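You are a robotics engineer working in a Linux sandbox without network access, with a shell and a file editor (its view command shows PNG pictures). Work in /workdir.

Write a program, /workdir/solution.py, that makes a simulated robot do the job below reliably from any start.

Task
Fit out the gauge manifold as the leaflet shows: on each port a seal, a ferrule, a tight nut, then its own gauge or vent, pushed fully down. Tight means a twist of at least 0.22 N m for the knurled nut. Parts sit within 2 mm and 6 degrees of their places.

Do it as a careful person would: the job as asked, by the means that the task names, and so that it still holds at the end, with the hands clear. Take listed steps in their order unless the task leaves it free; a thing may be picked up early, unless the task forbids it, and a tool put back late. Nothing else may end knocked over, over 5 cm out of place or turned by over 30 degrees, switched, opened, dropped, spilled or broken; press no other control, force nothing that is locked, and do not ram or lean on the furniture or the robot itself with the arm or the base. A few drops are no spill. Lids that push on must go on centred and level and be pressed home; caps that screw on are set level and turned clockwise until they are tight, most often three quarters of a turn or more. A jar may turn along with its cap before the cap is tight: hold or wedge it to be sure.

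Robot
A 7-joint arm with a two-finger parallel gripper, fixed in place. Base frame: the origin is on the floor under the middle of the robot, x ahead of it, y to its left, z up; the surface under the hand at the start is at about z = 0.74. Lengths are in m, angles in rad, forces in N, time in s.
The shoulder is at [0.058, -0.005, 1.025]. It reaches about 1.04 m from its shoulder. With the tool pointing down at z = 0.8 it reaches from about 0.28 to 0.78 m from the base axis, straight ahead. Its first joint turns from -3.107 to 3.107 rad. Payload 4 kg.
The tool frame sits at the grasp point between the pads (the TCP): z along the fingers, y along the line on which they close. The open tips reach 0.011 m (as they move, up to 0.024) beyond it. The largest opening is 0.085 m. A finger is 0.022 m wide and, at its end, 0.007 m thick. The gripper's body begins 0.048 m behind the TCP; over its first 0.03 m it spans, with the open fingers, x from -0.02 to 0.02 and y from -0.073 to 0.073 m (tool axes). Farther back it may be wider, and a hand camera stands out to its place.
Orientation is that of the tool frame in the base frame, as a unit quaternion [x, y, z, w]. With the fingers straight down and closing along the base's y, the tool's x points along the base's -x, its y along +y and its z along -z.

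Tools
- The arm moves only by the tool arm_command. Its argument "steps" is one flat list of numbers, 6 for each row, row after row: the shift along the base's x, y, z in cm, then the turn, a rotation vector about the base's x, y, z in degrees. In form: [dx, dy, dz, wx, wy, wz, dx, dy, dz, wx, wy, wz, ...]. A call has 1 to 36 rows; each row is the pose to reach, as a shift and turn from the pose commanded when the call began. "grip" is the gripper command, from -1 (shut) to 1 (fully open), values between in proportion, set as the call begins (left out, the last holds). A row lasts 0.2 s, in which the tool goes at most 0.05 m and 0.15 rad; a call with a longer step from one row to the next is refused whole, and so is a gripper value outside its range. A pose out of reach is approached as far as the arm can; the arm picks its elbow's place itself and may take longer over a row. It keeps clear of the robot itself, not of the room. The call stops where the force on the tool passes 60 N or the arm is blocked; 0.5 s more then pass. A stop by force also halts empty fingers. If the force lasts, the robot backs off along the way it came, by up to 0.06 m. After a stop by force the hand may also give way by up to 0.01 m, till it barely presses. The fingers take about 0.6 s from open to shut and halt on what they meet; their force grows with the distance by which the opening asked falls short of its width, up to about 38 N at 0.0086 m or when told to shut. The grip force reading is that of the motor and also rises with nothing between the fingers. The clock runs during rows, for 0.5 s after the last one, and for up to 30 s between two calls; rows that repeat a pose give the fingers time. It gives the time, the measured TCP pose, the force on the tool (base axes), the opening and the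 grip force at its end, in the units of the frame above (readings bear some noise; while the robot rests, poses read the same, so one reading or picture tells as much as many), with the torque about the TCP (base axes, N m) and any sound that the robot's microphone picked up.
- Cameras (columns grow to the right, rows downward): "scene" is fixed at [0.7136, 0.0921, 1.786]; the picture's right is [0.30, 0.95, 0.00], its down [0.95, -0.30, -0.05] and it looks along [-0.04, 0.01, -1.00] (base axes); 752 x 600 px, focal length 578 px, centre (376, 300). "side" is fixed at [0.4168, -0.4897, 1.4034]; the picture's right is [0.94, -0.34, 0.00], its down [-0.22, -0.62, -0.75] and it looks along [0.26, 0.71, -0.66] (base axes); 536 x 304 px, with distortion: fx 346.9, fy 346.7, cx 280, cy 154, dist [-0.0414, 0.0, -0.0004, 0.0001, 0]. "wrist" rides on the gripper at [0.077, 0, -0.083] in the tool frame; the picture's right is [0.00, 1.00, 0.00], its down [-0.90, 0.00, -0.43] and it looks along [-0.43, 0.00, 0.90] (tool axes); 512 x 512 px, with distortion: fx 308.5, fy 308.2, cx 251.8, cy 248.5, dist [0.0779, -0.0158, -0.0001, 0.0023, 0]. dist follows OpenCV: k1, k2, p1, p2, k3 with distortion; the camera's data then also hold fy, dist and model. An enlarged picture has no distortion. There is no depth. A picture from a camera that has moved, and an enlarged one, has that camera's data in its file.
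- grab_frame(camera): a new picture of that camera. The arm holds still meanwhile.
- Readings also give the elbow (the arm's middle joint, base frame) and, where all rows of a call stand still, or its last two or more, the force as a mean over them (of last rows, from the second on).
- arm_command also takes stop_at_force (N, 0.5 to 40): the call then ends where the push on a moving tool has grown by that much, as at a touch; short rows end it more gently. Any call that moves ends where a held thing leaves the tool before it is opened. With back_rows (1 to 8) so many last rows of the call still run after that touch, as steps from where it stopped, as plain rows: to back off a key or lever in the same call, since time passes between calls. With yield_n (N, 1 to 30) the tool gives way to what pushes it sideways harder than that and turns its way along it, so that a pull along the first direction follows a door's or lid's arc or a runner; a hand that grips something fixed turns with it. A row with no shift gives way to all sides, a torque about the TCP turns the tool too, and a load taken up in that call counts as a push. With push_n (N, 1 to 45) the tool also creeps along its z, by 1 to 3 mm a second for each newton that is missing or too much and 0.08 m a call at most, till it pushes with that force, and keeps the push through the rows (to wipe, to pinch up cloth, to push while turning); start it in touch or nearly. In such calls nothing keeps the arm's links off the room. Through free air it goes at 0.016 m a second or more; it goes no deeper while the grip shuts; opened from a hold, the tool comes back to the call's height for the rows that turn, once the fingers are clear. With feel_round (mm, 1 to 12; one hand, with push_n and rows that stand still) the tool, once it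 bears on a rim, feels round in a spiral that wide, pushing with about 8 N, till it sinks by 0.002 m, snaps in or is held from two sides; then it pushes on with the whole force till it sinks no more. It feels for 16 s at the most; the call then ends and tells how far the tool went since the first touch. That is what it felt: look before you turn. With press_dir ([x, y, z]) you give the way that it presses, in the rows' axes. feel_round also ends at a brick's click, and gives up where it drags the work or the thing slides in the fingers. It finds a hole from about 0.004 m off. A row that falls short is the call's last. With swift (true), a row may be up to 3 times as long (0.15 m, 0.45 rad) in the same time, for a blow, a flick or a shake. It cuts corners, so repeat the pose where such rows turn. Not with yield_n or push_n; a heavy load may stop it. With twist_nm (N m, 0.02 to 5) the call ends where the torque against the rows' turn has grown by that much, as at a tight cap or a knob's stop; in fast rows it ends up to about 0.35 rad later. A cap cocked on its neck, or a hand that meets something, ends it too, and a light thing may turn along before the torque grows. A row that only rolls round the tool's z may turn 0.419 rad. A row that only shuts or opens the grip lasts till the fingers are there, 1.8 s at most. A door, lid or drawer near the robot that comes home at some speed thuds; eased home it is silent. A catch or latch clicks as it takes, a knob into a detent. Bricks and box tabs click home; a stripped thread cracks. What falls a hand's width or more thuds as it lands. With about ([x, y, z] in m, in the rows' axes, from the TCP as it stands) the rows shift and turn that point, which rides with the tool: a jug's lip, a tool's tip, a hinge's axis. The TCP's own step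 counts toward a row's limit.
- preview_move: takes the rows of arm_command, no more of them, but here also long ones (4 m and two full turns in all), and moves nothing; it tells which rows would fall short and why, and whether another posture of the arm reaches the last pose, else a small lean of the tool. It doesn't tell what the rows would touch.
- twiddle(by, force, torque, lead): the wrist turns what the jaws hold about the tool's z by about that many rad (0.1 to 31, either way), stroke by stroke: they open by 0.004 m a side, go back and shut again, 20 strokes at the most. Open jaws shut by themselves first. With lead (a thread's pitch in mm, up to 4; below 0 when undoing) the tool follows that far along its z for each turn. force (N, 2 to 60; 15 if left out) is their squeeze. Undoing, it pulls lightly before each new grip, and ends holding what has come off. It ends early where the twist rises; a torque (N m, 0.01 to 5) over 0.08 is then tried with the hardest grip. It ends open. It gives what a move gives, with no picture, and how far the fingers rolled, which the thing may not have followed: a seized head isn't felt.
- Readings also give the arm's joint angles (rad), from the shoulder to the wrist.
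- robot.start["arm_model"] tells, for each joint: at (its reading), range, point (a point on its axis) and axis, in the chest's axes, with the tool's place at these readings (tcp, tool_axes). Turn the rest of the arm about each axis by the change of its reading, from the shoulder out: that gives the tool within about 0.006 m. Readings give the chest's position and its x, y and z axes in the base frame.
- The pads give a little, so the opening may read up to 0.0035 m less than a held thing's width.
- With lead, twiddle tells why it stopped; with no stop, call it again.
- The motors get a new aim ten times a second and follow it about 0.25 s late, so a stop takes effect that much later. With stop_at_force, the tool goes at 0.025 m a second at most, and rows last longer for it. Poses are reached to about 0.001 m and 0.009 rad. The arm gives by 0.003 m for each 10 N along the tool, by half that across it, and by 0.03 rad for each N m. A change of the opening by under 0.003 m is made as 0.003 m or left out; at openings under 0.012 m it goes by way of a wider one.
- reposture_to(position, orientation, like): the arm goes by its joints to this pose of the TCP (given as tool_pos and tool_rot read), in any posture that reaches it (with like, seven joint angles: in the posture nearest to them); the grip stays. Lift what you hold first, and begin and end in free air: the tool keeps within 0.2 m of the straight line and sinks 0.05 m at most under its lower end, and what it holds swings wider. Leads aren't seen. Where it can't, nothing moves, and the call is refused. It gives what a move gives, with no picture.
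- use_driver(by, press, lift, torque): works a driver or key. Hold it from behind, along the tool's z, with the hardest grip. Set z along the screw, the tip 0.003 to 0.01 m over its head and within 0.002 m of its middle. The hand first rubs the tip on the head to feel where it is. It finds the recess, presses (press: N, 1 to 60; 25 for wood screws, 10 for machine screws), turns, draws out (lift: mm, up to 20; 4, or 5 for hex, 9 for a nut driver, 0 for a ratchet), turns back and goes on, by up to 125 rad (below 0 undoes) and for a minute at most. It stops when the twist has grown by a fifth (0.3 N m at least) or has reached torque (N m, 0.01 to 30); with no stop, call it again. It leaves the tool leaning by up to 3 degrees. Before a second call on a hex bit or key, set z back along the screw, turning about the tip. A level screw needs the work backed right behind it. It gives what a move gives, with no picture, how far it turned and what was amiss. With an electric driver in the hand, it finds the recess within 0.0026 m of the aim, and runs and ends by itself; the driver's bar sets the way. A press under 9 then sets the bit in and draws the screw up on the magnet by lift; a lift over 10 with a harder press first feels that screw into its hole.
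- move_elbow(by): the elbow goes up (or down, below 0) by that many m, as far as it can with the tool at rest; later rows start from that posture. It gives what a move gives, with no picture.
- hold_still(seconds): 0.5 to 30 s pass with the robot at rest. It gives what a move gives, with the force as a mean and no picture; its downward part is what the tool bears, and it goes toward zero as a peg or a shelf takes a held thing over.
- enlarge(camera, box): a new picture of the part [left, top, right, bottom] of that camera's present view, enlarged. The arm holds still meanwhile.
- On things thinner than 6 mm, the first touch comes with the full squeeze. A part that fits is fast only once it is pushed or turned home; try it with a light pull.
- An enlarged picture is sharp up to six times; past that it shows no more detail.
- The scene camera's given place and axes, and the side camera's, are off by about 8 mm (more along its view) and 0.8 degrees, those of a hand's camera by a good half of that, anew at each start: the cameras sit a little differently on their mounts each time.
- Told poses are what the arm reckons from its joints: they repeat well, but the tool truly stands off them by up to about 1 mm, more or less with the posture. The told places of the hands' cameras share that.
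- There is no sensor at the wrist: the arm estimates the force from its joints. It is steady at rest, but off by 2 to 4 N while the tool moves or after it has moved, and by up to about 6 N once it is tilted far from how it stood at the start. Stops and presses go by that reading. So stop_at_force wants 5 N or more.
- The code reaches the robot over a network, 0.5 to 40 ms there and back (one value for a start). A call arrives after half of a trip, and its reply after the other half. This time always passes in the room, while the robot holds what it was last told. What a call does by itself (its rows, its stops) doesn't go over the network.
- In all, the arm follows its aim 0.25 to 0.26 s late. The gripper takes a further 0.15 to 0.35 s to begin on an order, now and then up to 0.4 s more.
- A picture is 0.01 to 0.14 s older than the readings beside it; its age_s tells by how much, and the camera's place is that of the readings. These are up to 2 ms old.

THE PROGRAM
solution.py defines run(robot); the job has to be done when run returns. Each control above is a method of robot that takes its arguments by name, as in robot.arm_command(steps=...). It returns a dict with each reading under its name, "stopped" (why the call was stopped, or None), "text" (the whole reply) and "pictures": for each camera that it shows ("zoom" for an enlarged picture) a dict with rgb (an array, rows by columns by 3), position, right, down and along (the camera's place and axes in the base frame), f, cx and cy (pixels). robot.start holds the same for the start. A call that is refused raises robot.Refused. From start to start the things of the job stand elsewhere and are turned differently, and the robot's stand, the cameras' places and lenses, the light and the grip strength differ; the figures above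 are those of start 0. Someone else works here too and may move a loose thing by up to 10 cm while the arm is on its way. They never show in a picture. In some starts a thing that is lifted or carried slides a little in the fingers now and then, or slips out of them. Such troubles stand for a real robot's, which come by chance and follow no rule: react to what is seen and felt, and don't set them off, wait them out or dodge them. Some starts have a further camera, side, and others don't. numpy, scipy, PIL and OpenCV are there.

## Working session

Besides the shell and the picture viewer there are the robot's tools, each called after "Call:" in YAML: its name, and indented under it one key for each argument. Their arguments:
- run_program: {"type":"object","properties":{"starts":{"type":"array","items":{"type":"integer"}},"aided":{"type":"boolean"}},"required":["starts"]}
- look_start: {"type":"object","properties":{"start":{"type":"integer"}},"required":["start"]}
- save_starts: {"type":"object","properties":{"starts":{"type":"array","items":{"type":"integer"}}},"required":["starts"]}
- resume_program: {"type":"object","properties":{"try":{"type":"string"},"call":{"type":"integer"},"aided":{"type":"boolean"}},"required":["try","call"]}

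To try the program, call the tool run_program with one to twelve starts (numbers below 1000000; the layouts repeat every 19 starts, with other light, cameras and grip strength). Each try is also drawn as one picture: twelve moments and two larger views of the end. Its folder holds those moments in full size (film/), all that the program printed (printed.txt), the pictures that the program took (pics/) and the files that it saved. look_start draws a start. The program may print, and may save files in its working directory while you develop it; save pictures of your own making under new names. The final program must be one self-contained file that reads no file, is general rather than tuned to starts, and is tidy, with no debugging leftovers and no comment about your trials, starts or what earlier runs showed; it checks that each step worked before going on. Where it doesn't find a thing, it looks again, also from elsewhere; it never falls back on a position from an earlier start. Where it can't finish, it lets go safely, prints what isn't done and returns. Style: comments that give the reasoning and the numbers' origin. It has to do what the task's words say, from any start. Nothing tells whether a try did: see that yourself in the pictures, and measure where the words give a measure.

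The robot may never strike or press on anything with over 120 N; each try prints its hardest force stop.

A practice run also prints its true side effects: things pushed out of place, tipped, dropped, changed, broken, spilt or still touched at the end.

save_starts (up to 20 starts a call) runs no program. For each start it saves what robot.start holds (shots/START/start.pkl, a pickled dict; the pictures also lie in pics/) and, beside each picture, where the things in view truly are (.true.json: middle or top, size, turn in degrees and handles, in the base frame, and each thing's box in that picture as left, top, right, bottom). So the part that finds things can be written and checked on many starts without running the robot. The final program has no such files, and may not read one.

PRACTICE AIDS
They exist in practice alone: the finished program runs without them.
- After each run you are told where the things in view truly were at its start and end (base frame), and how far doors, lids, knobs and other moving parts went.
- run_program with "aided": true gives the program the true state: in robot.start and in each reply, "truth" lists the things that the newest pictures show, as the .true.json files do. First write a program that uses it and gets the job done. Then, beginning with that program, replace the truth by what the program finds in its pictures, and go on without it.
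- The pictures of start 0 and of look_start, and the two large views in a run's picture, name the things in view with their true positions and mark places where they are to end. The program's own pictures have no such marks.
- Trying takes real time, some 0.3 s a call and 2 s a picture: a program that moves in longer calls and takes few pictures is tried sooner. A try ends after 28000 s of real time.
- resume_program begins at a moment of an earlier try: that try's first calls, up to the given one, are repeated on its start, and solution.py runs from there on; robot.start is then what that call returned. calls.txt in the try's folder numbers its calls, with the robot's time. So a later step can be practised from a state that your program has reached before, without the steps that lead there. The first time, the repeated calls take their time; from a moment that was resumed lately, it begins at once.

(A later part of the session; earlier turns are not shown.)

```bash
cd /workdir; cat dev/src/e_plan.py; sed -n 1,250p dev/src/f_job.py
```

```text
# ---------------------------------------------------------------------------------- planning

CRUISE = 0.125                 # over the table; the tallest loose gauge stands 0.110
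TILTS = np.array([0, 10, 20, -10, 30, -20, 40, -30, 50, 58, -40, 65, 72, -50, -58, 90, -90]) * DEG
SPINS = np.arange(36) * 10 * DEG
STROKE_STEP = 5                # degrees


def shut_width(shape):
    """The opening with the part in the fingers. The rubber seal holds only as a slim oval."""
    return 12.8 * MM if shape is SEAL else 2 * shape.radius


def open_width(shape):
    return 2 * shape.radius + (8 if shape in RINGS else 16) * MM


def straight_rise(shape):
    """How far the hand goes straight up or down at a part: a gauge's stem is 35 mm in its port."""
    return (22 if shape in RINGS else 45) * MM


def hold_for(shape, tilt, higher=0.0):
    """The tool's pose in the part's frame, closing along its y."""
    R, tip = attitude(0, tilt), tip_length(shut_width(shape))
    if shape in GAUGES:   # 9 mm of pad beyond the axis leave the tips clear of the table under a lying one
        return Pose(UP * shape.grip_at - R[:, 2] * (tip - 9 * MM), R)
    # The pads' lowest corner stays over the port's rim, which the ferrule enters by 3 mm. The seal
    # slips out unless they reach down to its foot. Tilted, the corner moves in on the part's axis,
    # so that the pads still bear from 1.5 mm over it.
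    low = {SEAL: -2.2 if 0 < abs(tilt) < 35 * DEG else -0.6, FERRULE: 4, NUT: 3}[shape] * MM + higher
    slope, side = max(np.tan(abs(tilt)), 0.01), -1 if tilt < 0 else 1
    behind = np.clip(1.5 * (1 / slope - slope), -5, 11 * np.cos(tilt)) * MM
    return Pose(np.array([-side * behind, 0, low]) - R @ [-side * 11 * MM, 0, tip], R)


def loaded(width, shape=None, hold=None):
    """The hand's spheres together with points on what it holds, which may brush what it lay against."""
    points, radii = hand_spheres(width)
    load = np.empty((0, 3)) if shape is None else part_corners(shape, hold.inverse())
    return np.vstack([points, load]), np.append(radii, np.full(len(load), -2 * MM))


def lowest(pose, spheres):
    return (pose(spheres[0])[:, 2] - spheres[1]).min()


def raised(pose, spheres, floor, way=UP):
    """The pose, lifted that way till all is over `floor` and drawn in as far as the reach asks."""
    pose = pose.shifted(way * max(0, floor - lowest(pose, spheres)) / way[2])
    wrist = wrist_of(pose)
    excess = gap(wrist, 0) - np.sqrt(max((STRETCH - 4 * MM) ** 2 - wrist[2] ** 2, 0.1))
    return pose.shifted(-max(excess, 0) * unit(wrist * [1, 1, 0]))


@dataclass
class Approach:
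    """The way down to a grasp: from `hover` to `above`, and then straight down to `goal`."""
    cost: float
    hover: Pose
    above: Pose
    goal: Pose


def best_approach(bench, thing, hold, ignore, start):
    """Spins the hand round a part; gives the approach with the most room, or None."""
    shape, at = thing.shape, thing.pose
    empty, full = hand_spheres(open_width(shape)), loaded(shut_width(shape), shape, hold)
    on_ridge = shape is SEAL and not thing.askew and bench.on_board(at.p) and at.p[2] > bench.table + RIDGE_TOP / 2
    options, paths = [], []
    for spin in SPINS + (bench.board.yaw - at.yaw if on_ridge else 0):
        goal = at * Pose.level(np.zeros(3), spin) * hold
        if goal.axis[2] > -0.25 or abs(goal.R[2, 1]) > 0.1 or lowest(goal, empty) < bench.table - 0.3 * MM:
            continue
        # A seal is best taken across its ridge; any other way, the tips bear on the ridge.
        on_top = on_ridge and abs(goal.R[:, 1] @ bench.board.R[:, 0]) > 0.1
        if on_top and lowest(goal, empty) < at.p[2] - 0.3 * MM:
            continue
        above = goal.shifted(UP * straight_rise(shape))
        # Rising partly backwards keeps the part in the camera's view.
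        hover = raised(above, full, max(bench.table + CRUISE, at.p[2] + 0.06), unit(UP - goal.axis))
        cost = max(strain(pose) for pose in (goal, above, hover))
        if cost < np.inf:
            slant, detour = np.arccos(min(1, -goal.axis[2])), Rotation.from_matrix(hover.R @ start.R.T).magnitude()
            cost += 0.6 * slant + 0.4 * slant**2 + 0.05 * detour + 0.7 * on_top + 3 * thing.steep * abs(np.sin(spin))
            options.append(Approach(cost, hover, above, goal))
            path = [straight(above, hover, share) for share in np.linspace(0, 1, 5)]
            paths.append([np.vstack([a(empty[0]), b(full[0])]) for a, b in zip([goal] + path, [above] + path)])
            if thing.askew:   # the fingers must not shut on what it lies on
                paths[-1].append(np.vstack([goal(hand_spheres(shut_width(shape))[0]), above(full[0])]))
    if not options:
        return None
    ignore = [*ignore, bench.board] if on_ridge else ignore
    rooms = bench.clearance(np.array(paths), np.append(empty[1], full[1]), ignore).min(1)
    for option, room in zip(options, rooms):
        option.cost += 3 * max(0, 1 - room / (12 * MM)) ** 2
        option.room = room #DEV
    return min((o for o, room in zip(options, rooms) if room > 0.5 * MM), key=lambda o: o.cost, default=None)


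@dataclass
class Plan:
    cost: float
    thing: Thing
    pick: Approach


def best_plan(bench, things, seat, ignore, start):
    """Which of these things to take, and how, so that it can be set down at `seat`."""
    best, shape = None, things[0].shape
    # Beside a bracket, a ring can still be taken by its upper part.
    for higher, tilt in lattice({FERRULE: (0, 2.8 * MM), NUT: (0, 4.5 * MM, 10 * MM)}.get(shape, [0]), TILTS):
        cost = 0.6 * max(0, -tilt) + 2.5 * higher / shape.height   # tilted back, the camera sees less
        hold = hold_for(shape, tilt, higher)
        for thing in things:
            if best and best.cost < cost + 0.6 * abs(tilt) * (thing.upright + (seat.axis[2] > 0.7)):   # it can't win
                continue
            pick = best_approach(bench, thing, hold, [thing, *ignore], start)
            if pick is None or (best and best.cost < cost + pick.cost):
                continue
            put = best_approach(bench, Thing(shape, seat), hold, [thing, *ignore], pick.goal)
            total = put and cost + pick.cost + put.cost + 0.3 * gap(pick.hover.p, start.p)
            if put and (best is None or total < best.cost):
                best = Plan(total, thing, pick)
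                best.put, best.tilt, best.higher = put, tilt, higher #DEV
    return best


def nut_stroke(bench, foot, ignore):
    """The tool's poses along the longest clockwise stroke for which there is room."""
    points, radii = hand_spheres(open_width(NUT))
    best = []
    for tilt in np.array([0, 8, 16, 25]) * DEG:
        poses = [Pose.level(foot, bearing(foot) + spin) * hold_for(NUT, tilt) for spin in np.arange(120, -121, -STROKE_STEP) * DEG]
        rooms = bench.clearance(np.array([pose(points) for pose in poses]), radii, ignore)
        stroke = []
        for pose, room in zip(poses, rooms):
            stroke = stroke + [pose] if room > 5 * MM and strain(pose.shifted(UP * straight_rise(NUT))) < np.inf else []
            best = max(best, stroke, key=len)
        if len(best) > 18:
            return best
    return best if len(best) > 9 else None


# --------------------------------------------------------------------------------------- job

TABLE = 0.74                   # as the task gives it; the calibration refines it
TOUCH = 7                      # N; the force reading is off by up to 4 N in motion
# The height of each part's foot over its port's foot when it is home; the nut's is before it is turned.
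SEAT = {SEAL: 13 * MM, FERRULE: 17 * MM, NUT: 17 * MM, **dict.fromkeys(GAUGES, 0.0)}
SEAL_DROP = 8 * MM             # the seal is let go with the tips just over the rim, and falls in
NUT_HOME = 12 * MM
TIGHTEN = "tightening"
STEPS = [(SEAL, FERRULE, NUT, TIGHTEN, gauge) for gauge in GAUGES]
PITCH = 1.4 * MM
# Views for the calibration: the first of two ports, distance, yaw and tilt in degrees.
CALIBRATION_VIEWS = ((2, 0.33, 0, 25), (2, 0.2, 0, 25), (2, 0.2, 90, 20), (1, 0.2, -90, 20), (1, 0.21, -30, 0), (0, 0.2, 45, 40))
# Where a search looks, in the manifold's frame, and its yaw in degrees; some views go behind the bar.
SEARCH_VIEWS = ((0, -0.06, 0), (-0.25, 0, 0), (0.3, 0, 0), (0, 0.15, 0), (-0.15, -0.1, 60), (0.15, -0.1, -60),
                (0.45, -0.1, 0), (0.3, 0.2, 0), (-0.3, 0.2, 0), (-0.4, -0.1, 0))


class Fitter:
    """Does the job, step by step. `held` is the part in the fingers, `hold` the tool's pose in its frame."""

    def __init__(self, robot):
        self.robot = robot
        self.arm = Arm(robot)
        self.bench = None
        self.held = self.hold = None
        self.done = set()     # (step, port), once it is checked
        self.missing = 0      # how many parts the last search left unaccounted for
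        self.examined = []    # where rings that seemed askew have been looked at
        self.retreat = None   # while the hand is down at something: the two poses that lead back up

    # ---- getting about

    def spheres(self):
        return loaded(self.arm.width, self.held, self.hold)

    def go_home(self, azimuth):
        """Puts the elbow up, over the table's near edge, with the camera looking straight down."""
        self.arm.reposture(Pose(np.append(SHOULDER[:2] + 0.45 * turn(UP * azimuth)[:2, 0], 1.1), attitude(azimuth, 25 * DEG)))

    def travel(self, goal, **options):
        """Goes to the goal over the top of everything, as low as leaves 15 mm of room."""
        arm, spheres = self.arm, self.spheres()
        for height in CRUISE + np.array([0, 0.03, 0.06, 0.1, 0.15, 0.2]):
            a, b = (raised(pose, spheres, self.bench.table + height - 2 * MM) for pose in (arm.pose, goal))
            across = [between(a, b, share) for share in np.linspace(0, 1, 30)]
            if (self.bench.clearance(np.array([pose(spheres[0]) for pose in across]), spheres[1]).min() > 15 * MM
                    and min(lowest(pose, spheres) for pose in across) > self.bench.table + CRUISE - 8 * MM):
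                break
        else:
            raise Trouble("no free way")
        rows = rows_between(a, b, between)
        if np.linalg.norm(a.p - arm.pose.p) > MM:
            rows = rows_between(arm.pose, a, straight) + rows
        if np.linalg.norm(b.p - goal.p) > MM:
            rows += rows_between(b, goal, straight)
        self.expect_free(arm.follow(rows, **options))
        log('travel', height, 'err', (arm.pose.p - goal.p) * 1000, 'q', arm.joints.round(2), posture(goal).round(2)) #DEV

    @staticmethod
    def expect_free(stopped):
        if stopped:
            raise Trouble(stopped)

    def descend(self, goal, slow=8 * MM, pace=MM, force=TOUCH):
        """Goes straight to the goal, the last stretch at `pace` a row; tells whether it touched."""
        arm = self.arm
        length = max(np.linalg.norm(goal.p - arm.pose.p), MM)
        left = np.append(np.arange(length - 3 * MM, slow, -3 * MM), np.arange(min(slow, length - pace), 0, -pace))
        stopped = arm.follow([straight(goal, arm.pose, rest / length) for rest in left] + [goal], stop_at_force=force)
        log('descend', (arm.pose.p - goal.p) * 1000, np.array(arm.reply['ft_force']), stopped or '') #DEV
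        return stopped

    # ---- finding things

    def view_from(self, target, distance, yaw, tilt):
        """Aims the camera at the target, with less tilt where the wrist would be too straight."""
        poses = [raised(camera_pose(target, distance, bearing(target) + yaw * DEG, (tilt - less) * DEG),
                        self.spheres(), self.bench.table + CRUISE) for less in range(0, 31, 5)]
        self.travel(next((pose for pose in poses if strain(pose) < 0.7), poses[0]))

    def look_about(self, point):
        self.view_from(np.append(point[:2], self.bench.table), 0.34, 0, 22)
        self.bench.update(self.arm.look())

    def find_bench(self):
        """The scene camera tells where to look first; the hand camera has the last word."""
        hint = find_manifold(View(self.robot.start["pictures"]["scene"]), TABLE)
        for azimuth in ([bearing(hint.p)] if hint else []) + list(np.array([0, -40, 40, -80, 80, -20, 20]) * DEG):
            self.go_home(azimuth)
            manifold = find_manifold(self.arm.look(), TABLE)
            if manifold:
                self.bench = Bench(manifold)
                return
        raise Trouble("the manifold is not to be seen")

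    def calibrate(self):
        """Finds the camera's true place on the hand, and the manifold's, from the ports seen from
        several sides. Only bearings count: a ring's size is a poor measure of its distance."""
        shots = []
        for first, distance, yaw, tilt in CALIBRATION_VIEWS:
            rims = np.array(self.bench.ports) + UP * PORT.height
            self.view_from(rims[first:first + 2].mean(0), distance, yaw, tilt)
            shots += [(port, self.arm.look(rims[port], 0.034)) for port in (first, first + 1)]

        def sighting(port, view, x, step, count, depths):
            view.camera = view.told * Pose(x[:3], turn(x[3:6]))
            foot = Pose.level(x[6:9], x[9])(PORT_FEET[port])
            u, v, ray = sight_lines(view, foot + UP * PORT.height)
            ways = [slide(u, step, count), slide(v, step, count), slide(ray, 6 * MM, depths)]
            pose, _ = fit_shape(view, PORT, Pose.level(foot), ways if depths else ways[:2])
            return port, view.told, view.camera.local(pose(UP * PORT.height)), np.array([u, v])

        def misses(x):   # in units of what is to be expected: 0.2 mm, and the task's 5 mm and 0.5 degrees
            rims = Pose.level(x[6:9], x[9])(PORT_FEET + UP * PORT.height)
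            off = [across @ ((told * Pose(x[:3], turn(x[3:6])))(seen) - rims[port]) for port, told, seen, across in sightings]
            # The camera's height on the hand and the table's height pass for each other; the task gives the latter.
            return np.concatenate([np.ravel(off) / (0.2 * MM), x[:3] / (5 * MM), x[3:6] / 0.008, [(x[8] - TABLE) / (0.2 * MM)]])

        x = np.concatenate([self.arm.mount, self.bench.manifold.p, [self.bench.manifold.yaw]])
        for search in ((0.6 * MM, 28, 2), (0.3 * MM, 4, 0)):
            sightings = [sighting(port, view, x, *search) for port, view in shots]
            x = least_squares(misses, x, x_scale=MM, loss="soft_l1").x
        log('cal', (x * 1000).round(2), 'miss', (misses(x)[:-7] * 0.2).round(1)) #DEV
        self.arm.mount, self.bench = x[:6], Bench(Pose.level(x[6:9], x[9]))
        return np.median(np.abs(misses(x)[:-7])) < 2

    def survey(self):
        """Looks over the whole mat, for the furniture and the loose parts."""
        bench, views = self.bench, []
        for x, distance, tilt in ((-0.25, 0.46, 36), (0, 0.5, 32), (0.3, 0.46, 36)):
            self.view_from(bench.manifold([x, 0, 0]), distance, 0, tilt)
            views.append(self.arm.look())
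            if x < 0:
                board, score = find_square(views, BOARD_LOOK, bench.manifold * Pose.level([-0.28, 0, 0]))
                bench.board = fit_ridges(self.arm.look(board.p, 0.08), board) if score > 0.5 else None
                log('board', score) #DEV
        rack, score = find_square(views[1:], RACK_LOOK, bench.manifold * Pose.level([0.3, 0, 0]))
        bench.rack = rack if score > 0.4 else None
        log('rack', score, rack.p) #DEV
        leaflet, score = find_leaflet(views, bench.manifold * Pose.level([0, -0.22, 0], np.pi))
        bench.leaflet = leaflet if score > 0.4 else None
        log('leaflet', score, leaflet.p, leaflet.yaw / DEG) #DEV
        for view in views:
            bench.update(view)
        spots = bench.manifold(lattice(np.arange(-0.3, 0.4, 0.02), np.arange(0.08, 0.25, 0.02), [0]))
        bench.spots = np.array([spot for spot in spots if 0.42 < gap(spot, SHOULDER) < 0.68
                                and any(view.share(MAT, spot + circle(0.06)).mean() > 0.8 for view in views)])

    def search(self):
        """Looks from one side after another till all parts are accounted for: one that is not seen
        is also an obstacle that is not seen. For a ring that is still missing then, the stray patch
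        that showed most often is worth a close look."""
        arm, bench, strays = self.arm, self.bench, []
        for x, y, yaw in SEARCH_VIEWS:
            if bench.missing():
                self.view_from(bench.manifold([x, y, 0]), 0.36, yaw, 22)
                bench.update(arm.look())
                strays += [stray for shape in set(bench.missing()) & set(RINGS) for stray in bench.strays(arm.look(), shape)]
        for shape in bench.missing():
            known = [thing.middle for thing in bench.things] + bench.ports * (shape is SEAL)   # bores are dark
            fresh = [stray for stray in strays if stray.shape is shape and all(gap(stray.middle, point) > 0.02 for point in known)
                     and sum(gap(stray.middle, point) < 0.02 for point in self.examined) < 2]
            bench.things += sorted(fresh, key=lambda a: sum(gap(a.middle, b.middle) < 0.015 for b in fresh))[-1:]
        self.missing = len(bench.missing())
        log('search', [s.name for s in bench.missing()], [(t.shape.name, t.middle) for t in bench.things if t.askew]) #DEV

    # ---- taking a part

    def seat(self, shape, port):
        return Pose.level(self.bench.ports[port] + UP * (SEAT[shape] + SEAL_DROP * (shape is SEAL)))

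    def hover_over(self, shape, seat, ignore, near):
        """Goes over the part that is best taken (or the one `near` a point), and looks whether
        all is still as it was. Gives the plan for it."""
        arm, bench = self.arm, self.bench
        for looks in range(6):
            things = [thing for thing in bench.loose(shape) if not thing.askew]
            if not things:
                break
            if near is not None:
                things = [min(things, key=lambda thing: gap(thing.middle, near))]
            plan = best_plan(bench, things, seat, ignore, arm.pose)
            if plan is None:
                raise NoRoom(f"there is no room to take the {shape.name}")
            log('plan', shape.name, plan.thing.middle, 'tilt', plan.tilt / DEG, 'higher', plan.higher * 1000, 'room', plan.pick.room * 1000, plan.put.room * 1000, 'cost', plan.cost) #DEV
            if looks and gap(plan.pick.hover.p, arm.pose.p) < 0.03:
                return plan
            self.travel(plan.pick.hover, grip=arm.grip_value(open_width(shape) + 0.02))
            bench.update(arm.look())
        raise Trouble(f"the {shape.name} does not stay where it is seen")

    def measure(self, thing):
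        """Measures a loose part closely."""
        shape = thing.shape
        view = self.arm.look(thing.middle, shape.radius + shape.height / 2 + 0.008)
        ways = sideways(0.5 * MM, 10) if thing.upright else on_table(0.8 * MM, 5, 2 * DEG, 3)
        pose, score = fit_shape(view, shape, thing.pose, ways)
        log('measure', shape.name, pose.p, (pose.p - thing.pose.p) * 1000, score, fit_gauge(view, shape, pose, MM, 1)[1] if shape in GAUGES else '') #DEV
        dbg(view, shape, pose, 1.0, thing.pose) #DEV
        if score < CLEAR or (shape is NUT and upended(view, pose)):
            self.doubt(thing)
            raise Trouble(f"the {shape.name} does not lie as it seemed to")
        thing.pose = pose

    def doubt(self, thing):
        """A gauge is struck off, to be found anew. A ring counts as askew, unless its place turns out bare."""
        thing.askew = True
        if thing.shape in GAUGES:
            self.bench.things.remove(thing)

    def take(self, shape, seat, ignore=(), near=None):
        """Picks a part up in such a way that it can be set down at `seat`."""
        arm = self.arm
        plan = self.hover_over(shape, seat, ignore, near)
        thing, pick = plan.thing, plan.pick
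        hold = thing.pose.inverse() * pick.goal
        # A ring behind the manifold is measured from straight above, before the hand goes down.
        hidden = shape in RINGS and not self.bench.in_sight(thing, pick.above(CAMERA))
        if hidden:
            log('hidden') #DEV
            self.view_from(thing.middle, 0.19, 0, 20)
            self.measure(thing)
            self.travel(pick.hover)
        self.expect_free(arm.follow(rows_between(arm.pose, pick.hover, between) + rows_between(pick.hover, pick.above, straight, 0.025),
                                    grip=arm.grip_value(open_width(shape))))
        self.retreat = [pick.above, pick.hover]
        if not hidden:
            self.measure(thing)
        goal = thing.pose * hold
        self.retreat[0] = goal.shifted(UP * straight_rise(shape))
        if self.descend(goal, slow=4 * MM) and arm.pose.p[2] > goal.p[2] + 1.5 * MM:
            self.doubt(thing)
            raise Trouble(f"the fingers met something on the way to the {shape.name}")
        arm.grip(shut_width(shape) - 9 * MM)   # 9 mm short gives the full force
        log('grip', arm.width, arm.reply['gripper_force'], np.array(arm.reply['ft_force'])) #DEV
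        self.held, self.hold = shape, thing.pose.inverse() * arm.pose
        if not self.holding():
            self.doubt(thing)
            raise Trouble(f"the fingers missed the {shape.name}")
        self.bench.things.remove(thing)
        self.withdraw()

    def holding(self):
        """The pads give by up to 3.5 mm."""
        return self.held is not None and -4.5 * MM < self.arm.width - shut_width(self.held) < 2.5 * MM

    def withdraw(self):
```

```bash
cd /workdir; sed -n 250,677p dev/src/f_job.py
```

```text
    def withdraw(self):
        """Goes back the way it came down."""
        (above, hover), self.retreat = self.retreat, None
        self.expect_free(self.arm.follow(rows_between(self.arm.pose, above, straight, 0.015)
                                         + rows_between(above, hover, straight, 0.03)))

    def check_hold(self):
        """Measures how the part sits in the fingers: it may have slid, or turned about their line."""
        arm, shape = self.arm, self.held
        if not self.holding():
            raise Trouble(f"the {shape.name} has slipped out")
        part = arm.pose * self.hold.inverse()
        view = arm.look(part(UP * shape.height / 2), shape.radius + shape.height / 2 + 0.01)
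        across = arm.pose.R[:, 1]
        ahead = unit(np.cross(across, part.axis))
        part = Pose(part.p - across * (across @ (part.p - arm.pose.p)), np.array([ahead, across, np.cross(ahead, across)]).T)
        _, up, ray = sight_lines(view, part(UP * shape.height))
        if shape is SEAL:   # it can't have slid far down without falling out
            stretch, ways = np.array([1, 0.47, 1]), [slide(ahead, 0.4 * MM, 12), slide(across, 0.4 * MM, 3)]
        else:
            stretch, ways = 1.0, [slide(up, 0.4 * MM, 18), slide(across, 0.4 * MM, 3), slide(ray, 2 * MM, 3)]
        pose, score = fit_shape(view, shape, part, ways, stretch)
        # Seen along its axis, a part looks much the same when it is pitched; that takes clear proof.
        pitched, better = fit_shape(view, shape, part, ways + [swing(across, 2.5 * DEG, 5)], stretch)
        log('hold', shape.name, 'w', arm.width, (part.local(pose.p) * 1000).round(2), score, '|', (part.local(pitched.p) * 1000).round(2), 'pitch', np.degrees(np.arcsin(pitched.axis @ ahead)), better, 'tilt', np.arcsin(arm.pose.R[2, 0]) / DEG, true_hold(shape, part)) #DEV
        if better > 1.15 * score:
            pose = pitched
        dbg(view, shape, pose, stretch, part) #DEV
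        self.hold = pose.inverse() * arm.pose

    # ---- setting a part down

    def look_over(self, hover):
        """Stands back from a port, so that the camera looks down on it past the fingers."""
        back = hover.shifted(0.04 * unit(np.cross(hover.R[:, 1], UP)))
        self.travel(raised(back, self.spheres(), self.bench.table + CRUISE))

    def port_offset(self, port):
        """Where the port seems to be from here, less where it is: the arm's error in this posture."""
        arm, fitted = self.arm, self.bench.fitted[port]
        shape = NUT if NUT in fitted else PORT
        known = Pose.level(self.bench.ports[port] + UP * NUT_HOME * (shape is NUT))
        view = arm.look(known(UP * shape.height), 0.03)
        view.cover(part_corners(self.held, arm.pose * self.hold.inverse()))
        if FERRULE in fitted and shape is PORT:
            view.cover(part_corners(FERRULE, self.seat(FERRULE, port)))
        pose, score = fit_shape(view, shape, known, sideways(0.4 * MM, 5))
        log('port', port, shape.name, (pose.p - known.p) * 1000, score) #DEV
        dbg(view, shape, pose, 1.0, known) #DEV
        return pose.p - known.p if score > CLEAR else np.zeros(3)

    def approach(self, seat, ignore):
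        approach = best_approach(self.bench, Thing(self.held, seat), self.hold, ignore, self.arm.pose)
        if approach is None:
            raise NoRoom(f"there is no room to set the {self.held.name} down")
        return approach

    def come_down(self, approach):
        arm = self.arm
        self.expect_free(arm.follow(rows_between(arm.pose, approach.hover, between)
                                    + rows_between(approach.hover, approach.above, straight, 0.02)))
        self.retreat = [approach.above, approach.hover]

    def let_go(self):
        """The squeeze is eased off first, so that a seal slides down between the pads, level."""
        self.arm.grip(self.arm.width + MM)
        self.arm.grip(open_width(self.held))
        self.held = None
        self.withdraw()

    def press_in(self, goal):
        """Lowers the held part to its place. A ring that lands on the rim stays 3 mm high, and then
        feels for the hole. A gauge need only be 10 mm into its nut: let go, it lines itself up."""
        arm, gauge = self.arm, self.held in GAUGES
        # Going on past its place by 3 mm, the arm's give presses it with 10 N.
        self.descend(goal.shifted(-UP * 3 * MM), slow=0.04 if gauge else 0.012, pace=1.5 * MM if gauge else MM)
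        log('short', (arm.pose.p[2] - goal.p[2]) * 1000) #DEV
        allowed = (20 if gauge else 2.2) * MM
        if self.holding() and arm.pose.p[2] - goal.p[2] > allowed:
            stopped = arm.feel_round(3 * MM, 10)
            log('feel', (arm.pose.p - goal.p) * 1000, stopped) #DEV
        if not self.holding() or arm.pose.p[2] - goal.p[2] > allowed or gap(arm.pose.p, goal.p) > 5 * MM:
            raise Trouble(f"the {self.held.name} does not go in")

    def put(self, port):
        """Sets the held part on the port."""
        shape = self.held
        seat = self.seat(shape, port)
        self.look_over(self.approach(seat, [port]).hover)
        self.check_hold()
        seat = seat.shifted(self.port_offset(port))
        seat = seat.shifted(globals().get('OFFSET', np.zeros(3)) @ self.arm.pose.R.T) #DEV
        approach = self.approach(seat, [port])
        self.come_down(approach)
        if shape is SEAL:
            self.descend(approach.goal)
        else:
            self.press_in(approach.goal)
        self.bench.fitted[port].append(shape)
        self.let_go()

    def set_aside(self, seat):
        """Sets the held part down on the mat."""
        self.travel(self.approach(seat, []).hover)
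        self.check_hold()
        approach = self.approach(seat, [])
        self.come_down(approach)
        self.descend(approach.goal.shifted(-UP * MM))
        self.bench.things.append(Thing(self.held, seat))
        self.let_go()

    def free_hand(self):
        """Sets down what the hand holds, wherever there is room."""
        for lying in (False, True)[:1 + (self.held in GAUGES)]:
            for seat in self.bench.free_seats(self.held, lying):
                if best_approach(self.bench, Thing(self.held, seat), self.hold, [], self.arm.pose):
                    return self.set_aside(seat)
        raise Trouble(f"there is no room to set the {self.held.name} down")

    def move_aside(self, thing, useful=lambda moved: True):
        """Moves a part to free mat, standing if it can be; tells whether there was a useful place."""
        for lying in (False, True)[:1 + (not thing.upright)]:
            for seat in self.bench.free_seats(thing.shape, lying):
                if (gap(seat.p, thing.pose.p) > 0.03 and best_plan(self.bench, [thing], seat, [], self.arm.pose)
                        and useful(Thing(thing.shape, seat))):
                    log('set aside', thing.shape.name, thing.middle, seat.p, lying) #DEV
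                    self.take(thing.shape, seat, near=thing.middle)
                    self.set_aside(seat)
                    return True

    def make_room(self, works, around):
        """Moves aside the one loose thing near these points without which `works(ignore)` holds."""
        def distance(thing):
            return min(gap(thing.middle, point) for point in around)

        near = sorted((thing for thing in self.bench.things if MM < distance(thing) < 0.2), key=distance)
        return any(works([thing]) and self.move_aside(thing) for thing in near)

    # ---- rings that have fallen

    def examine(self, thing):
        """Looks straight down on a ring that is askew; gives it as it lies, and whether it is upended."""
        arm, bench, shape = self.arm, self.bench, thing.shape
        bench.things.remove(thing)
        self.examined.append(thing.middle)
        self.view_from(thing.middle, 0.19, 0, 20)
        strays = [stray for stray in bench.strays(arm.look(thing.middle, 0.06), shape) if gap(stray.middle, thing.middle) < 0.04]
        thing = min(strays, key=lambda stray: gap(stray.middle, thing.middle), default=thing)
        if shape is NUT and not thing.steep:   # on the board or on a port it has no patch of its own, but edges
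            view = arm.look(thing.middle, 0.04)
            if upended(view, thing.pose):
                return thing, True
            strays = strays or fit_shape(view, NUT, thing.pose, sideways(0.6 * MM, 10))[1] > CLEAR
        if not strays:
            raise Trouble(f"there is no {shape.name} where one seemed to be")
        return thing, False

    def plan_righting(self, thing, flip):
        """The lowest grasp there is, if need be 7 mm off the ring's middle, away from what it leans on."""
        offsets = circle(7 * MM, n=12)
        away = offsets[self.bench.clearance((thing.pose(UP * 0.01) + offsets)[:, None]).argmax()]
        seats = self.bench.free_seats(thing.shape, lying=flip)[:8 if flip else 2]
        for rise, offset, seat in itertools.product(np.arange(0, 16, 1.5) * MM, (0, away), seats):
            plan = best_plan(self.bench, [replace(thing, pose=thing.pose.shifted(UP * rise + offset))], seat, [], self.arm.pose)
            if plan:
                log('righting', thing.shape.name, thing.pose.p, 'steep', thing.steep, 'flip', flip, 'rise', rise * 1000, offset, 'tilt', plan.tilt / DEG, plan.higher, 'seat', seat.p) #DEV
                return plan, seat
        raise Trouble(f"there is no room to take the fallen {thing.shape.name}")

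    def right(self, thing):
        """Takes a ring as it lies and sets it on free mat. One that is held by its faces then stands
        on its side, and is pushed over; an upended nut is stood on its side for that."""
        arm, shape = self.arm, thing.shape
        thing, flip = self.examine(thing)
        plan, seat = self.plan_righting(thing, flip)
        self.travel(plan.pick.hover, grip=arm.grip_value(open_width(shape)))
        self.come_down(plan.pick)
        self.descend(plan.pick.goal.shifted(-UP * 1.5 * MM), slow=6 * MM)
        if arm.grip(0) < MM:
            arm.grip(open_width(shape))
            raise Trouble(f"the fingers missed the fallen {shape.name}")
        log('pinch', arm.width, arm.reply['gripper_force'], np.array(arm.reply['ft_force'])) #DEV
        by_faces = arm.width < shape.height + 3 * MM
        self.held, self.hold = shape, plan.thing.pose.inverse() * plan.pick.goal
        self.withdraw()
        approach = self.approach(seat, [])
        self.travel(approach.hover)
        self.come_down(approach)
        self.descend(approach.goal, slow=0.02)
        middle, faces = seat(UP * shape.height / 2), arm.pose.R[:, 1]
        self.let_go()
        if flip or by_faces:
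            self.topple(shape, middle, faces if by_faces else seat.axis)
        self.look_about(middle)

    def topple(self, shape, middle, way):
        """Pushes a ring that stands on its side over that way, at three quarters of its height."""
        behind = np.append(middle[:2] - 0.03 * way[:2], self.bench.table + 1.5 * shape.radius + tip_length(0))
        start = Pose(behind, attitude(bearing(middle)))
        self.travel(start.shifted(UP * 0.03), grip=-1)
        if not self.descend(start):
            self.arm.move(start.shifted(way * 0.04), 0.006)

    # ---- checking a port

    def inspect(self, shape, port):
        """Looks down on the port; tells whether the part is home there. A ring that lies askew
        counts as loose again."""
        bench = self.bench
        home = Pose.level(bench.ports[port] + UP * SEAT[shape])
        self.view_from(home(UP * shape.height), 0.19, 0, 20)
        view = self.arm.look(home(UP * shape.height), 0.04)
        pose = find_on_port(view, shape, home)
        dbg(view, shape, pose or home, 1.0, home) #DEV
        log('inspect', shape.name, pose and (pose.p - home.p) * 1000) #DEV
        if pose and shape in GAUGES:
            return self.push_down(np.append(pose.p[:2], home.p[2] + shape.height))
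        wrong_way_up = pose and shape is NUT and upended(view, pose)
        if pose and np.linalg.norm(pose.p - home.p) < 1.5 * MM and not wrong_way_up:
            return True
        bench.fitted[port].remove(shape)
        if pose:
            on_rim = Pose.level(np.append(pose.p[:2], bench.ports[port][2] + PORT.height + MM))
            bench.things.append(Thing(shape, on_rim, askew=shape is SEAL or wrong_way_up))
        return False

    def push_down(self, top):
        """Pushes on a gauge with the shut fingers; tells whether they bear where its top should be."""
        arm = self.arm
        goal = Pose(top + UP * tip_length(0), attitude(bearing(top)))
        above = goal.shifted(UP * 0.04)
        self.travel(above, grip=-1)
        self.retreat = [above, above]
        self.descend(goal.shifted(-UP * 6 * MM), slow=0.024, pace=1.5 * MM, force=15)
        log('push', (arm.pose.p[2] - goal.p[2]) * 1000) #DEV
        if arm.pose.p[2] - goal.p[2] > 2 * MM:
            arm.feel_round(2 * MM, 30)
            log('push felt', (arm.pose.p - goal.p) * 1000, arm.reply['stopped']) #DEV
        down = abs(arm.pose.p[2] - goal.p[2]) < 2 * MM
        self.withdraw()
        return down

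    # ---- the nuts

    def screw(self, stroke, angle):
        """Rolls the fingers round the nut by at least so many degrees, stroke by stroke."""
        arm = self.arm
        every = 4 if stroke[0].axis[2] < -0.999 else 1   # a row that only rolls may turn 24 degrees
        forth = [pose.shifted(-UP * PITCH * i * STROKE_STEP / 360) for i, pose in enumerate(stroke)]
        for _ in range(0, angle, (len(stroke) - 1) * STROKE_STEP):
            arm.grip(0)
            self.expect_free(arm.follow(forth[::every] + forth[-1:]))
            log('stroke', (len(stroke) - 1) * STROKE_STEP, 'M', arm.reply["moment"][2], 'w', arm.width, arm.reply['gripper_force'], np.array(arm.reply['ft_force'])) #DEV
            arm.grip(open_width(NUT))
            self.expect_free(arm.follow(stroke[::-every] + stroke[:1]))

    def nut_height(self, home):
        """How far the nut stands over its place; the camera sees it at a slant between the fingers."""
        view = self.arm.look(home(UP * NUT.height), 0.034)
        pose, score = fit_shape(view, NUT, home, [slide(UP, 0.5 * MM, 16), slide(self.arm.pose.R[:, 1], 0.4 * MM, 3)])
        log('nut height', (pose.p - home.p) * 1000, score, [(t['centre'][2], t['yaw']) for t in REC.last.get('truth') or [] if 'nut' in t['name'] and gap(np.array(t['centre']), home.p) < 0.01]) #DEV
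        dbg(view, NUT, pose, 1.0, home) #DEV
        if score < CLEAR:
            raise Trouble("the nut is not on its port")
        return pose.p[2] - home.p[2]

    def tighten(self, port):
        """The nut runs down by 5.5 mm in four to five turns. The twist that the arm reads is too
        noisy to stop by, but under the hardest grip the pads slip only at 0.3 to 0.6 N m. So the
        nut is tight when it is down and 400 degrees, worth 1.6 mm, have hardly sunk it further."""
        arm, bench = self.arm, self.bench
        home = Pose.level(bench.ports[port] + UP * NUT_HOME)
        stroke = nut_stroke(bench, home.p, [port])
        if stroke is None:
            self.make_room(lambda ignore: nut_stroke(bench, home.p, [port, *ignore]), [home.p])
            return False
        above = stroke[0].shifted(UP * straight_rise(NUT))
        hover = raised(above, self.spheres(), bench.table + CRUISE + 0.01)
        self.travel(hover, grip=arm.grip_value(open_width(NUT)))
        self.come_down(Approach(0, hover, above, stroke[0]))
        self.expect_free(self.descend(stroke[0], slow=0, force=12))
        height = self.nut_height(home)
        for angle in (1200, 400, 400, 400, 400, 400):
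            self.screw(stroke, angle)
            before, height = height, self.nut_height(home)
            if before - height < 0.6 * MM:
                break
        self.withdraw()
        log('tight', before - height < 0.6 * MM and height < 2 * MM) #DEV
        return before - height < 0.6 * MM and height < 2 * MM

    # ---- the whole

    def recover(self, set_down):
        """After trouble: gets clear, and looks what has become of things round about."""
        arm = self.arm
        if self.held and not self.holding():
            arm.grip(max(arm.width + 6 * MM, open_width(self.held)))
            self.held = None
        if self.retreat:
            with suppress(Trouble):
                self.withdraw()
        if np.abs(arm.joints - posture(arm.pose)).max() > 1.3:   # the arm has wound itself up
            log('unwind', arm.joints.round(2), posture(arm.pose).round(2)) #DEV
            arm.move(raised(arm.pose, self.spheres(), self.bench.table + 0.25))
            self.go_home(bearing(self.bench.manifold.p))
        if self.held and set_down:
            self.free_hand()
        if not self.held:
            self.look_about(arm.pose.p)

    def fetch(self, shape, port):
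        """Takes the part for a port, or else does one thing that leads up to that."""
        bench, seat = self.bench, self.seat(shape, port)
        if len(bench.missing()) > self.missing or not bench.loose(shape):
            self.search()
        for thing in bench.things:
            if thing.askew:
                return self.right(thing)
        if not bench.loose(shape):
            raise Lost(f"no loose {shape.name} is to be seen")
        with suppress(NoRoom):   # one that lies on the port's rim has to be the one
            return self.take(shape, seat, [port], seat.p if any(gap(t.middle, seat.p) < 0.02 for t in bench.loose(shape)) else None)
        things = bench.loose(shape)

        def plan(candidates, ignore):
            return best_plan(bench, candidates, seat, [port, *ignore], self.arm.pose)

        if (self.make_room(lambda ignore: plan(things, ignore), [seat.p, *(thing.middle for thing in things)])
                or any(self.move_aside(thing, lambda moved: plan([moved], [thing])) for thing in things)):
            return
        if shape in RINGS:
            return self.doubt(things[0])
        if things[0].upright or not self.move_aside(things[0]):
            raise NoRoom(f"there is no room to take the {shape.name}")

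    def fit_part(self, shape, port):
        """One try at fitting a part; tells whether it is home."""
        bench = self.bench
        if self.held not in (None, shape):
            self.free_hand()
        if self.held is None:
            # A part that has slipped out and is nowhere to be seen may have fallen onto the port.
            if shape not in bench.fitted[port] and shape in bench.missing():
                bench.fitted[port].append(shape)
            if shape in bench.fitted[port] and self.inspect(shape, port):
                return True
            if shape not in bench.fitted[port]:
                self.fetch(shape, port)
        if self.held:
            self.put(port)
            return self.inspect(shape, port)

    def do(self, step, port):
        """Tries a step till it has worked, if those before it on this port have."""
        log('=====', getattr(step, 'name', step), port); checkpoint(self) #DEV
        if any((earlier, port) not in self.done for earlier in STEPS[port][:STEPS[port].index(step)]):
            return
        searches = 0
        for tries in range(4 if step is TIGHTEN else 12):
            try:
                if (step, port) in self.done or (self.tighten(port) if step is TIGHTEN else self.fit_part(step, port)):
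                    return self.done.add((step, port))
            except (Trouble, self.robot.Refused) as trouble:
                log('TROUBLE', trouble) #DEV
                # A part that twice fails to go in is set down, to be taken afresh.
                with suppress(Trouble, self.robot.Refused):
                    self.recover(set_down=tries % 2 or isinstance(trouble, NoRoom))
                searches += isinstance(trouble, Lost)
                if searches == 2:
                    return

    def clear_ports(self):
        """A gauge that stands hard by a port would hinder the nut, and be boxed in by the other gauges."""
        for thing in [thing for shape in GAUGES for thing in self.bench.loose(shape) if thing.upright]:
            if gap(thing.middle, np.array(self.bench.ports)).min() < thing.shape.radius + 35 * MM:
                try:
                    self.move_aside(thing)
                except (Trouble, self.robot.Refused):
                    self.recover(set_down=True)

    def next_gauge(self, ports):
        """The easiest gauge goes first, which clears the way for the others."""
        def cost(port):
            things = self.bench.loose(GAUGES[port])
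            plan = things and best_plan(self.bench, things, self.seat(GAUGES[port], port), [port], self.arm.pose)
            return plan.cost if plan else np.inf

        return min(ports, key=cost)

    def work(self):
        if self.bench is None: #DEV1
            self.find_bench()
            if not any(self.calibrate() for _ in range(3)):
                raise Trouble("the ports are not seen clearly")
            self.survey()
            self.search()
        ports = list(range(len(GAUGES)))
        for shape, port in itertools.product((SEAL, FERRULE), ports):
            self.do(shape, port)
        self.clear_ports()
        for port, step in itertools.product(ports, (NUT, TIGHTEN)):
            self.do(step, port)
        while ports:
            port = self.next_gauge(ports)
            ports.remove(port)
            self.do(GAUGES[port], port)

    def leave(self):
        """Empties the hand and takes it well clear."""
        if self.held:
            self.recover(set_down=True)
        if self.bench:
            self.travel(raised(self.arm.pose, self.spheres(), self.bench.table + 0.25))


def run(robot):
    fitter = Fitter(robot)
    if 'STATE' in globals(): restore(fitter) #DEV
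    for stage in (fitter.work, fitter.leave):
        try:
            stage()
        except (Trouble, robot.Refused) as trouble:
            print("Stopped:", trouble)
    for port, steps in enumerate(STEPS):
        left = [getattr(step, "name", step) for step in steps if (step, port) not in fitter.done]
        if left:
            print(f"Not done on port {port + 1} from the end cap:", ", ".join(left))
```

```bash
cd /workdir; cat dev/src/rec.py; cat dev/src/x11.py; cat dev/lib.py; cat dev/lg.sh dev/sum.py dev/calls.py dev/ds.py dev/ed.py dev/t15.py; ls runs | tail -30; df -h . | tail -1
```

```text
# ---- development only: record every call
_LOG=None
def log(*a):
    global _LOG
    if _LOG is None: _LOG=open('log.txt','w')
    print('[%d]'%REC.n,*[('%.4g'%x if isinstance(x,(float,np.floating)) else x) for x in a],file=_LOG,flush=True)
import pickle as _pk, time as _tm, traceback as _tb
class _Rec:
    def __init__(s, robot):
        s._r = robot; s.start = robot.start; s.Refused = robot.Refused; s.n = 0; s.t0=_tm.time()
        s.f = open('rec.pkl', 'wb'); s._put('start', {}, robot.start)
    def _put(s, name, kw, o):
        o = dict(o)
        if o.get('pictures'):
            pics = {}
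            for k, p in o['pictures'].items():
                fn = None
                if name in ('start', 'enlarge', 'grab_frame'):
                    fn = 'p%04d_%s.jpg' % (s.n, k)
                    cv2.imwrite(fn, np.ascontiguousarray(p['rgb'][:, :, ::-1]), [cv2.IMWRITE_JPEG_QUALITY, 96, cv2.IMWRITE_JPEG_SAMPLING_FACTOR, cv2.IMWRITE_JPEG_SAMPLING_FACTOR_444])
                pics[k] = dict(p, rgb=fn)
            o['pictures'] = pics
        _pk.dump((name, kw, o), s.f); s.f.flush()
    def __getattr__(s, name):
        fn = getattr(s._r, name)
        def call(**kw):
            s.n += 1
            try: o = fn(**kw)
            except s.Refused as e:
                s._put(name, kw, {'refused': str(e)}); raise
            s._put(name, kw, o); s.last = o; return o
        return call
_run = run
def run(robot):
    global REC
    REC = _Rec(robot)
    np.set_printoptions(precision=4, suppress=True, linewidth=200)
    if 'STATE' in globals():
        REC.start = robot.hold_still(seconds=0.5)
    _run(REC)
    print('calls', REC.n, 'wall %.0f' % (_tm.time() - REC.t0))
def true_hold(shape, part):
    m = part(UP * shape.height / 2)
    T = [t for t in REC.last.get('truth') or [] if shape.name in t['name'] and np.linalg.norm(np.array(t['centre']) - m) < 0.03]
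    return T and 'TRUE %s tilt %s' % (((part.local(T[0]['centre']) - UP * shape.height / 2) * 1000).round(1), T[0]['tilt'])
def dbg(view, shape, pose, stretch=1.0, nominal=None):
    with open('fits.pkl', 'ab') as f: _pk.dump((REC.n, shape.name, _pl(pose), _pl(nominal), _pl(view.camera), cv2.imencode('.png', view.unseen)[1], view.gain), f)
    im = view.rgb[:, :, ::-1].copy(); im[view.unseen > 0] //= 2
    for u in view.pixels(pose(shape.edges(pose.local(view.camera.p) / stretch)[0] * stretch)): cv2.circle(im, (int(round(u[0])), int(round(u[1]))), 1, (0, 0, 255), -1)
    cv2.putText(im, str(REC.n), (5, 30), 0, 1, (255, 255, 255), 2)
    cv2.imwrite('d%04d.jpg' % REC.n, im)
def _pl(p): return None if p is None else (p.p.tolist(), p.R.tolist())
def checkpoint(f):
    b = f.bench
    open('state_%04d.txt' % REC.n, 'w').write(repr(dict(mount=f.arm.mount.tolist(), gain=f.arm.gain.tolist(), poses=[_pl(p) for p in (b.manifold, b.rack, b.board, b.leaflet)],
        things=[(t.shape.name, _pl(t.pose), float(t.score)) for t in b.things], fitted=[[s.name for s in x] for x in b.fitted], done=[(getattr(s, 'name', s), p) for s, p in f.done], spots=b.spots.round(4).tolist())))
def restore(f):
    P = lambda p: p and Pose(np.array(p[0]), np.array(p[1])); N = {s.name: s for s in RINGS + GAUGES}
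    f.arm.mount = np.array(STATE['mount']); f.arm.gain = np.array(STATE['gain']); m, *rest = map(P, STATE['poses'])
    b = f.bench = Bench(m); b.rack, b.board, b.leaflet = rest
    b.things = [Thing(N[n], P(p), s) for n, p, s in STATE['things']]; b.fitted = [[N[n] for n in x] for x in STATE['fitted']]
    f.done = {(N.get(s, TIGHTEN), p) for s, p in STATE['done']}; b.spots = np.array(STATE.get('spots', b.spots))
    return f
_take = Fitter.take
def _dropping_take(f, shape, seat, ignore=(), near=None):
    rng = f.__dict__.setdefault('rng', np.random.default_rng(int(f.robot.start['pictures']['scene']['rgb'].sum())))
    count = f.__dict__.setdefault('dropped', {})
    _take(f, shape, seat, ignore, near)
    key = shape if shape in RINGS else 'gauge'
    if ignore and count.get(key, 0) < (2 if shape in RINGS else 1) and rng.random() < (0.5 if shape in RINGS else 0.2):
        count[key] = count.get(key, 0) + 1
        arm = f.arm; share = rng.choice([0, 0.3, 0.6, 0.85]) if shape in RINGS else 0
        if share: f.travel(between(arm.pose, f.approach(seat, ignore).hover, share))
        if shape in GAUGES: arm.move(arm.pose.shifted(-UP * 0.05))
        log('TEST DROP', shape.name, share, arm.pose.p)
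        arm.grip(open_width(shape) + 0.01); f.robot.hold_still(seconds=1); arm.grip(max(0, shut_width(shape) - 9 * MM))
        raise Trouble('test drop')
Fitter.take = _dropping_take
import sys,json,time,pickle,glob,os
def log(*a): pass
def src(*names): return ''.join(open('/workdir/dev/src/%s.py'%n).read() for n in names)
import numpy as np, cv2
np.set_printoptions(precision=3,suppress=True,linewidth=200)
def recs(d):
    out=[]; f=open(f'/workdir/runs/{d}/rec.pkl','rb')
    while True:
        try: n,kw,o=pickle.load(f)
        except EOFError: break
        for p in (o.get('pictures') or {}).values():
            if isinstance(p['rgb'],str): p['rgb']=cv2.imread(f'/workdir/runs/{d}/'+p['rgb'])[:,:,::-1]
            elif p['rgb'] is not None: p['rgb']=cv2.imdecode(p['rgb'],1)
        out.append((n,kw,o))
    return out
def truth(i): return json.load(open(f'/workdir/shots/{i%19}/pics/000_scene.true.json'))['things']
def dots(im,v,P,col=(0,0,255),r=1):
    for u in v.pixels(P): cv2.circle(im,(int(round(u[0])),int(round(u[1]))),r,col,-1) if r else cv2.rectangle(im,(int(round(u[0])),int(round(u[1]))),(int(round(u[0])),int(round(u[1]))),col)
def bgr(v): return v.rgb[:,:,::-1].copy()
def sheet(ims,cols,size=None,out='/workdir/v/a.png'):
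    if size: ims=[cv2.resize(i,(size,size),interpolation=cv2.INTER_AREA) for i in ims]
    ims=list(ims)
    while len(ims)%cols: ims.append(ims[0]*0)
    cv2.imwrite(out,np.vstack([np.hstack(ims[i:i+cols]) for i in range(0,len(ims),cols)]))
PAL=np.array([(142,130,68),(255,255,255),(0,0,0),(0,220,255),(0,0,255),(255,0,0),(0,200,0),(255,0,255),(90,90,90)],np.uint8)
def bench_of(G, path):
    S=eval(open(path).read()); P=lambda p: p and G['Pose'](np.array(p[0]), np.array(p[1])); N={s.name:s for s in G['RINGS']+G['GAUGES']}
    m,*rest=map(P,S['poses']); b=G['Bench'](m); b.rack,b.board,b.leaflet=rest
    b.things=[G['Thing'](N[n],P(p),s) for n,p,s in S['things']]; b.fitted=[[N[n] for n in x] for x in S['fitted']]; b.spots=np.array(S.get('spots',b.spots))
    return b,np.array(S['mount'])
#!/bin/bash
# lg.sh RUN a b [width]
awk -v a=$2 -v b=$3 '{n=substr($1,2,length($1)-2)+0; if(n>=a&&n<=b) print}' /workdir/runs/$1/log.txt | grep -v "\] travel\|\] things\|\] stroke" | cut -c1-${4:-200}
import sys,re,glob
for d in sorted(glob.glob(f'/workdir/runs/{sys.argv[1]}_*'),key=lambda s:int(s.split('start')[1])):
    try: L=open(d+'/log.txt').read().split('\n')
    except: continue
    P=open(d+'/printed.txt').read().strip().split('\n')
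    print('##',d.split('/')[-1],'|'.join(P[-3:])[-200:],'grip',max([float(l.split()[3]) for l in L if '] grip' in l] or [0]))
    step=''
    for l in L:
        if '=====' in l: step=l.split('=====')[1]
        elif 'TROUBLE' in l or 'righting' in l or '] search' in l or '] pinch' in l or 'resync' in l or 'set aside' in l or 'push felt' in l or '] feel' in l or 'tight False' in l or 'tight None' in l or re.search('inspect .* None',l): print('  ',step,l[:110])
import sys; sys.path.insert(0,'dev')
from drops import *
R=light(sys.argv[1])
for i in range(int(sys.argv[2]),int(sys.argv[3])+1):
    n,kw,o=R[i]
    if n=='enlarge': print(i,n); continue
    st=np.array(kw.get('steps',[0]*6)).reshape(-1,6)
    print(i,n,len(st),st[-1].round(1),{k:v for k,v in kw.items() if k not in('steps','like','orientation')},'t',o.get('time_s'),o.get('tool_pos'),'w',o.get('width'),'F',o.get('ft_force'),'q',np.round(o.get('joint angles',0),2),(o.get('stopped') or o.get('refused') or '')[:60])
    if len(sys.argv)>4: print(st.round(2)); print(o['text'][-500:])
import sys; sys.path.insert(0,'dev')
from lib import *
d=sys.argv[1]; a,b=int(sys.argv[2]),int(sys.argv[3]); size=int(sys.argv[4]) if len(sys.argv)>4 else 240
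fs=[f for f in sorted(glob.glob(f'runs/{d}/d*.jpg')) if a<=int(f[-8:-4])<=b]
sheet([cv2.imread(f) for f in fs],min(len(fs),1200//size),size)
def sub(p,a,b):
    p='/workdir/dev/src/'+p+'.py'; s=open(p).read(); assert s.count(a)==1,(p,a,s.count(a)); open(p,'w').write(s.replace(a,b))
def span(p,a,z,b):
    p='/workdir/dev/src/'+p+'.py'; s=open(p).read(); assert s.count(a)==1,(p,a,s.count(a)); i=s.index(a); j=s.index(z,i) if z else len(s); open(p,'w').write(s[:i]+b+s[j:])
import sys; sys.path.insert(0,'dev')
from t14 import *
exec(src('a_head','b_vision','c_world','d_arm','e_plan'))
def log(*a):
    if a[0]=='polarity': print('   ',*a)
N={s.name:s for s in RINGS}
def view_at(run,R,n,mount,gain=None):
    last=[o for _,_,o in R[:n] if o.get('tool_pos') is not None][-1]
    p=dict(R[n][2]['pictures']['zoom']); p['rgb']=cv2.imread(f'runs/{run}/'+p['rgb'])[:,:,::-1]
    v=View(p,mount,gain); pose=Pose(np.array(last['tool_pos']),Rotation.from_quat(last['tool_rot']).as_matrix())
    for body in hand_bodies(last['width']+2*MM): v.cover(pose(body))
    return v
if __name__=='__main__':
  for k,(run,n,name,T,aim) in enumerate(fallen()):
    R=light(run); b,mount=bench_of(globals(),f'runs/{run}/state_{n-2:04d}.txt'); c=np.array(T['centre'])
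    w=view_at(run,R,n-2,mount); v=view_at(run,R,n,mount,w.gain)
    print(k,name,c,T['tilt'],T['yaw'])
    for tag,u in (('wide',w),('close',v)):
        S=b.strays(u,N[name]); print('   ',tag,[((s.pose.p-[c[0],c[1],0.74])*1000,round(s.pose.yaw/DEG),s.steep) for s in S])
    if name=='nut': upended(view_at(run,R,n,mount),Pose.level([c[0],c[1],0.74]))
034_start31
034_start32
034_start33
034_start34
034_start35
034_start36
034_start37
034_start38
034_start39
034_start40
035_start30
035_start32
035_start33
035_start34
035_start35
035_start36
035_start38
035_start39
036_start41
036_start42
036_start43
036_start44
036_start45
036_start46
036_start47
036_start48
036_start49
036_start50
036_start56
036_start59
/dev/vda        252G  5.7G   76G   7% /
```

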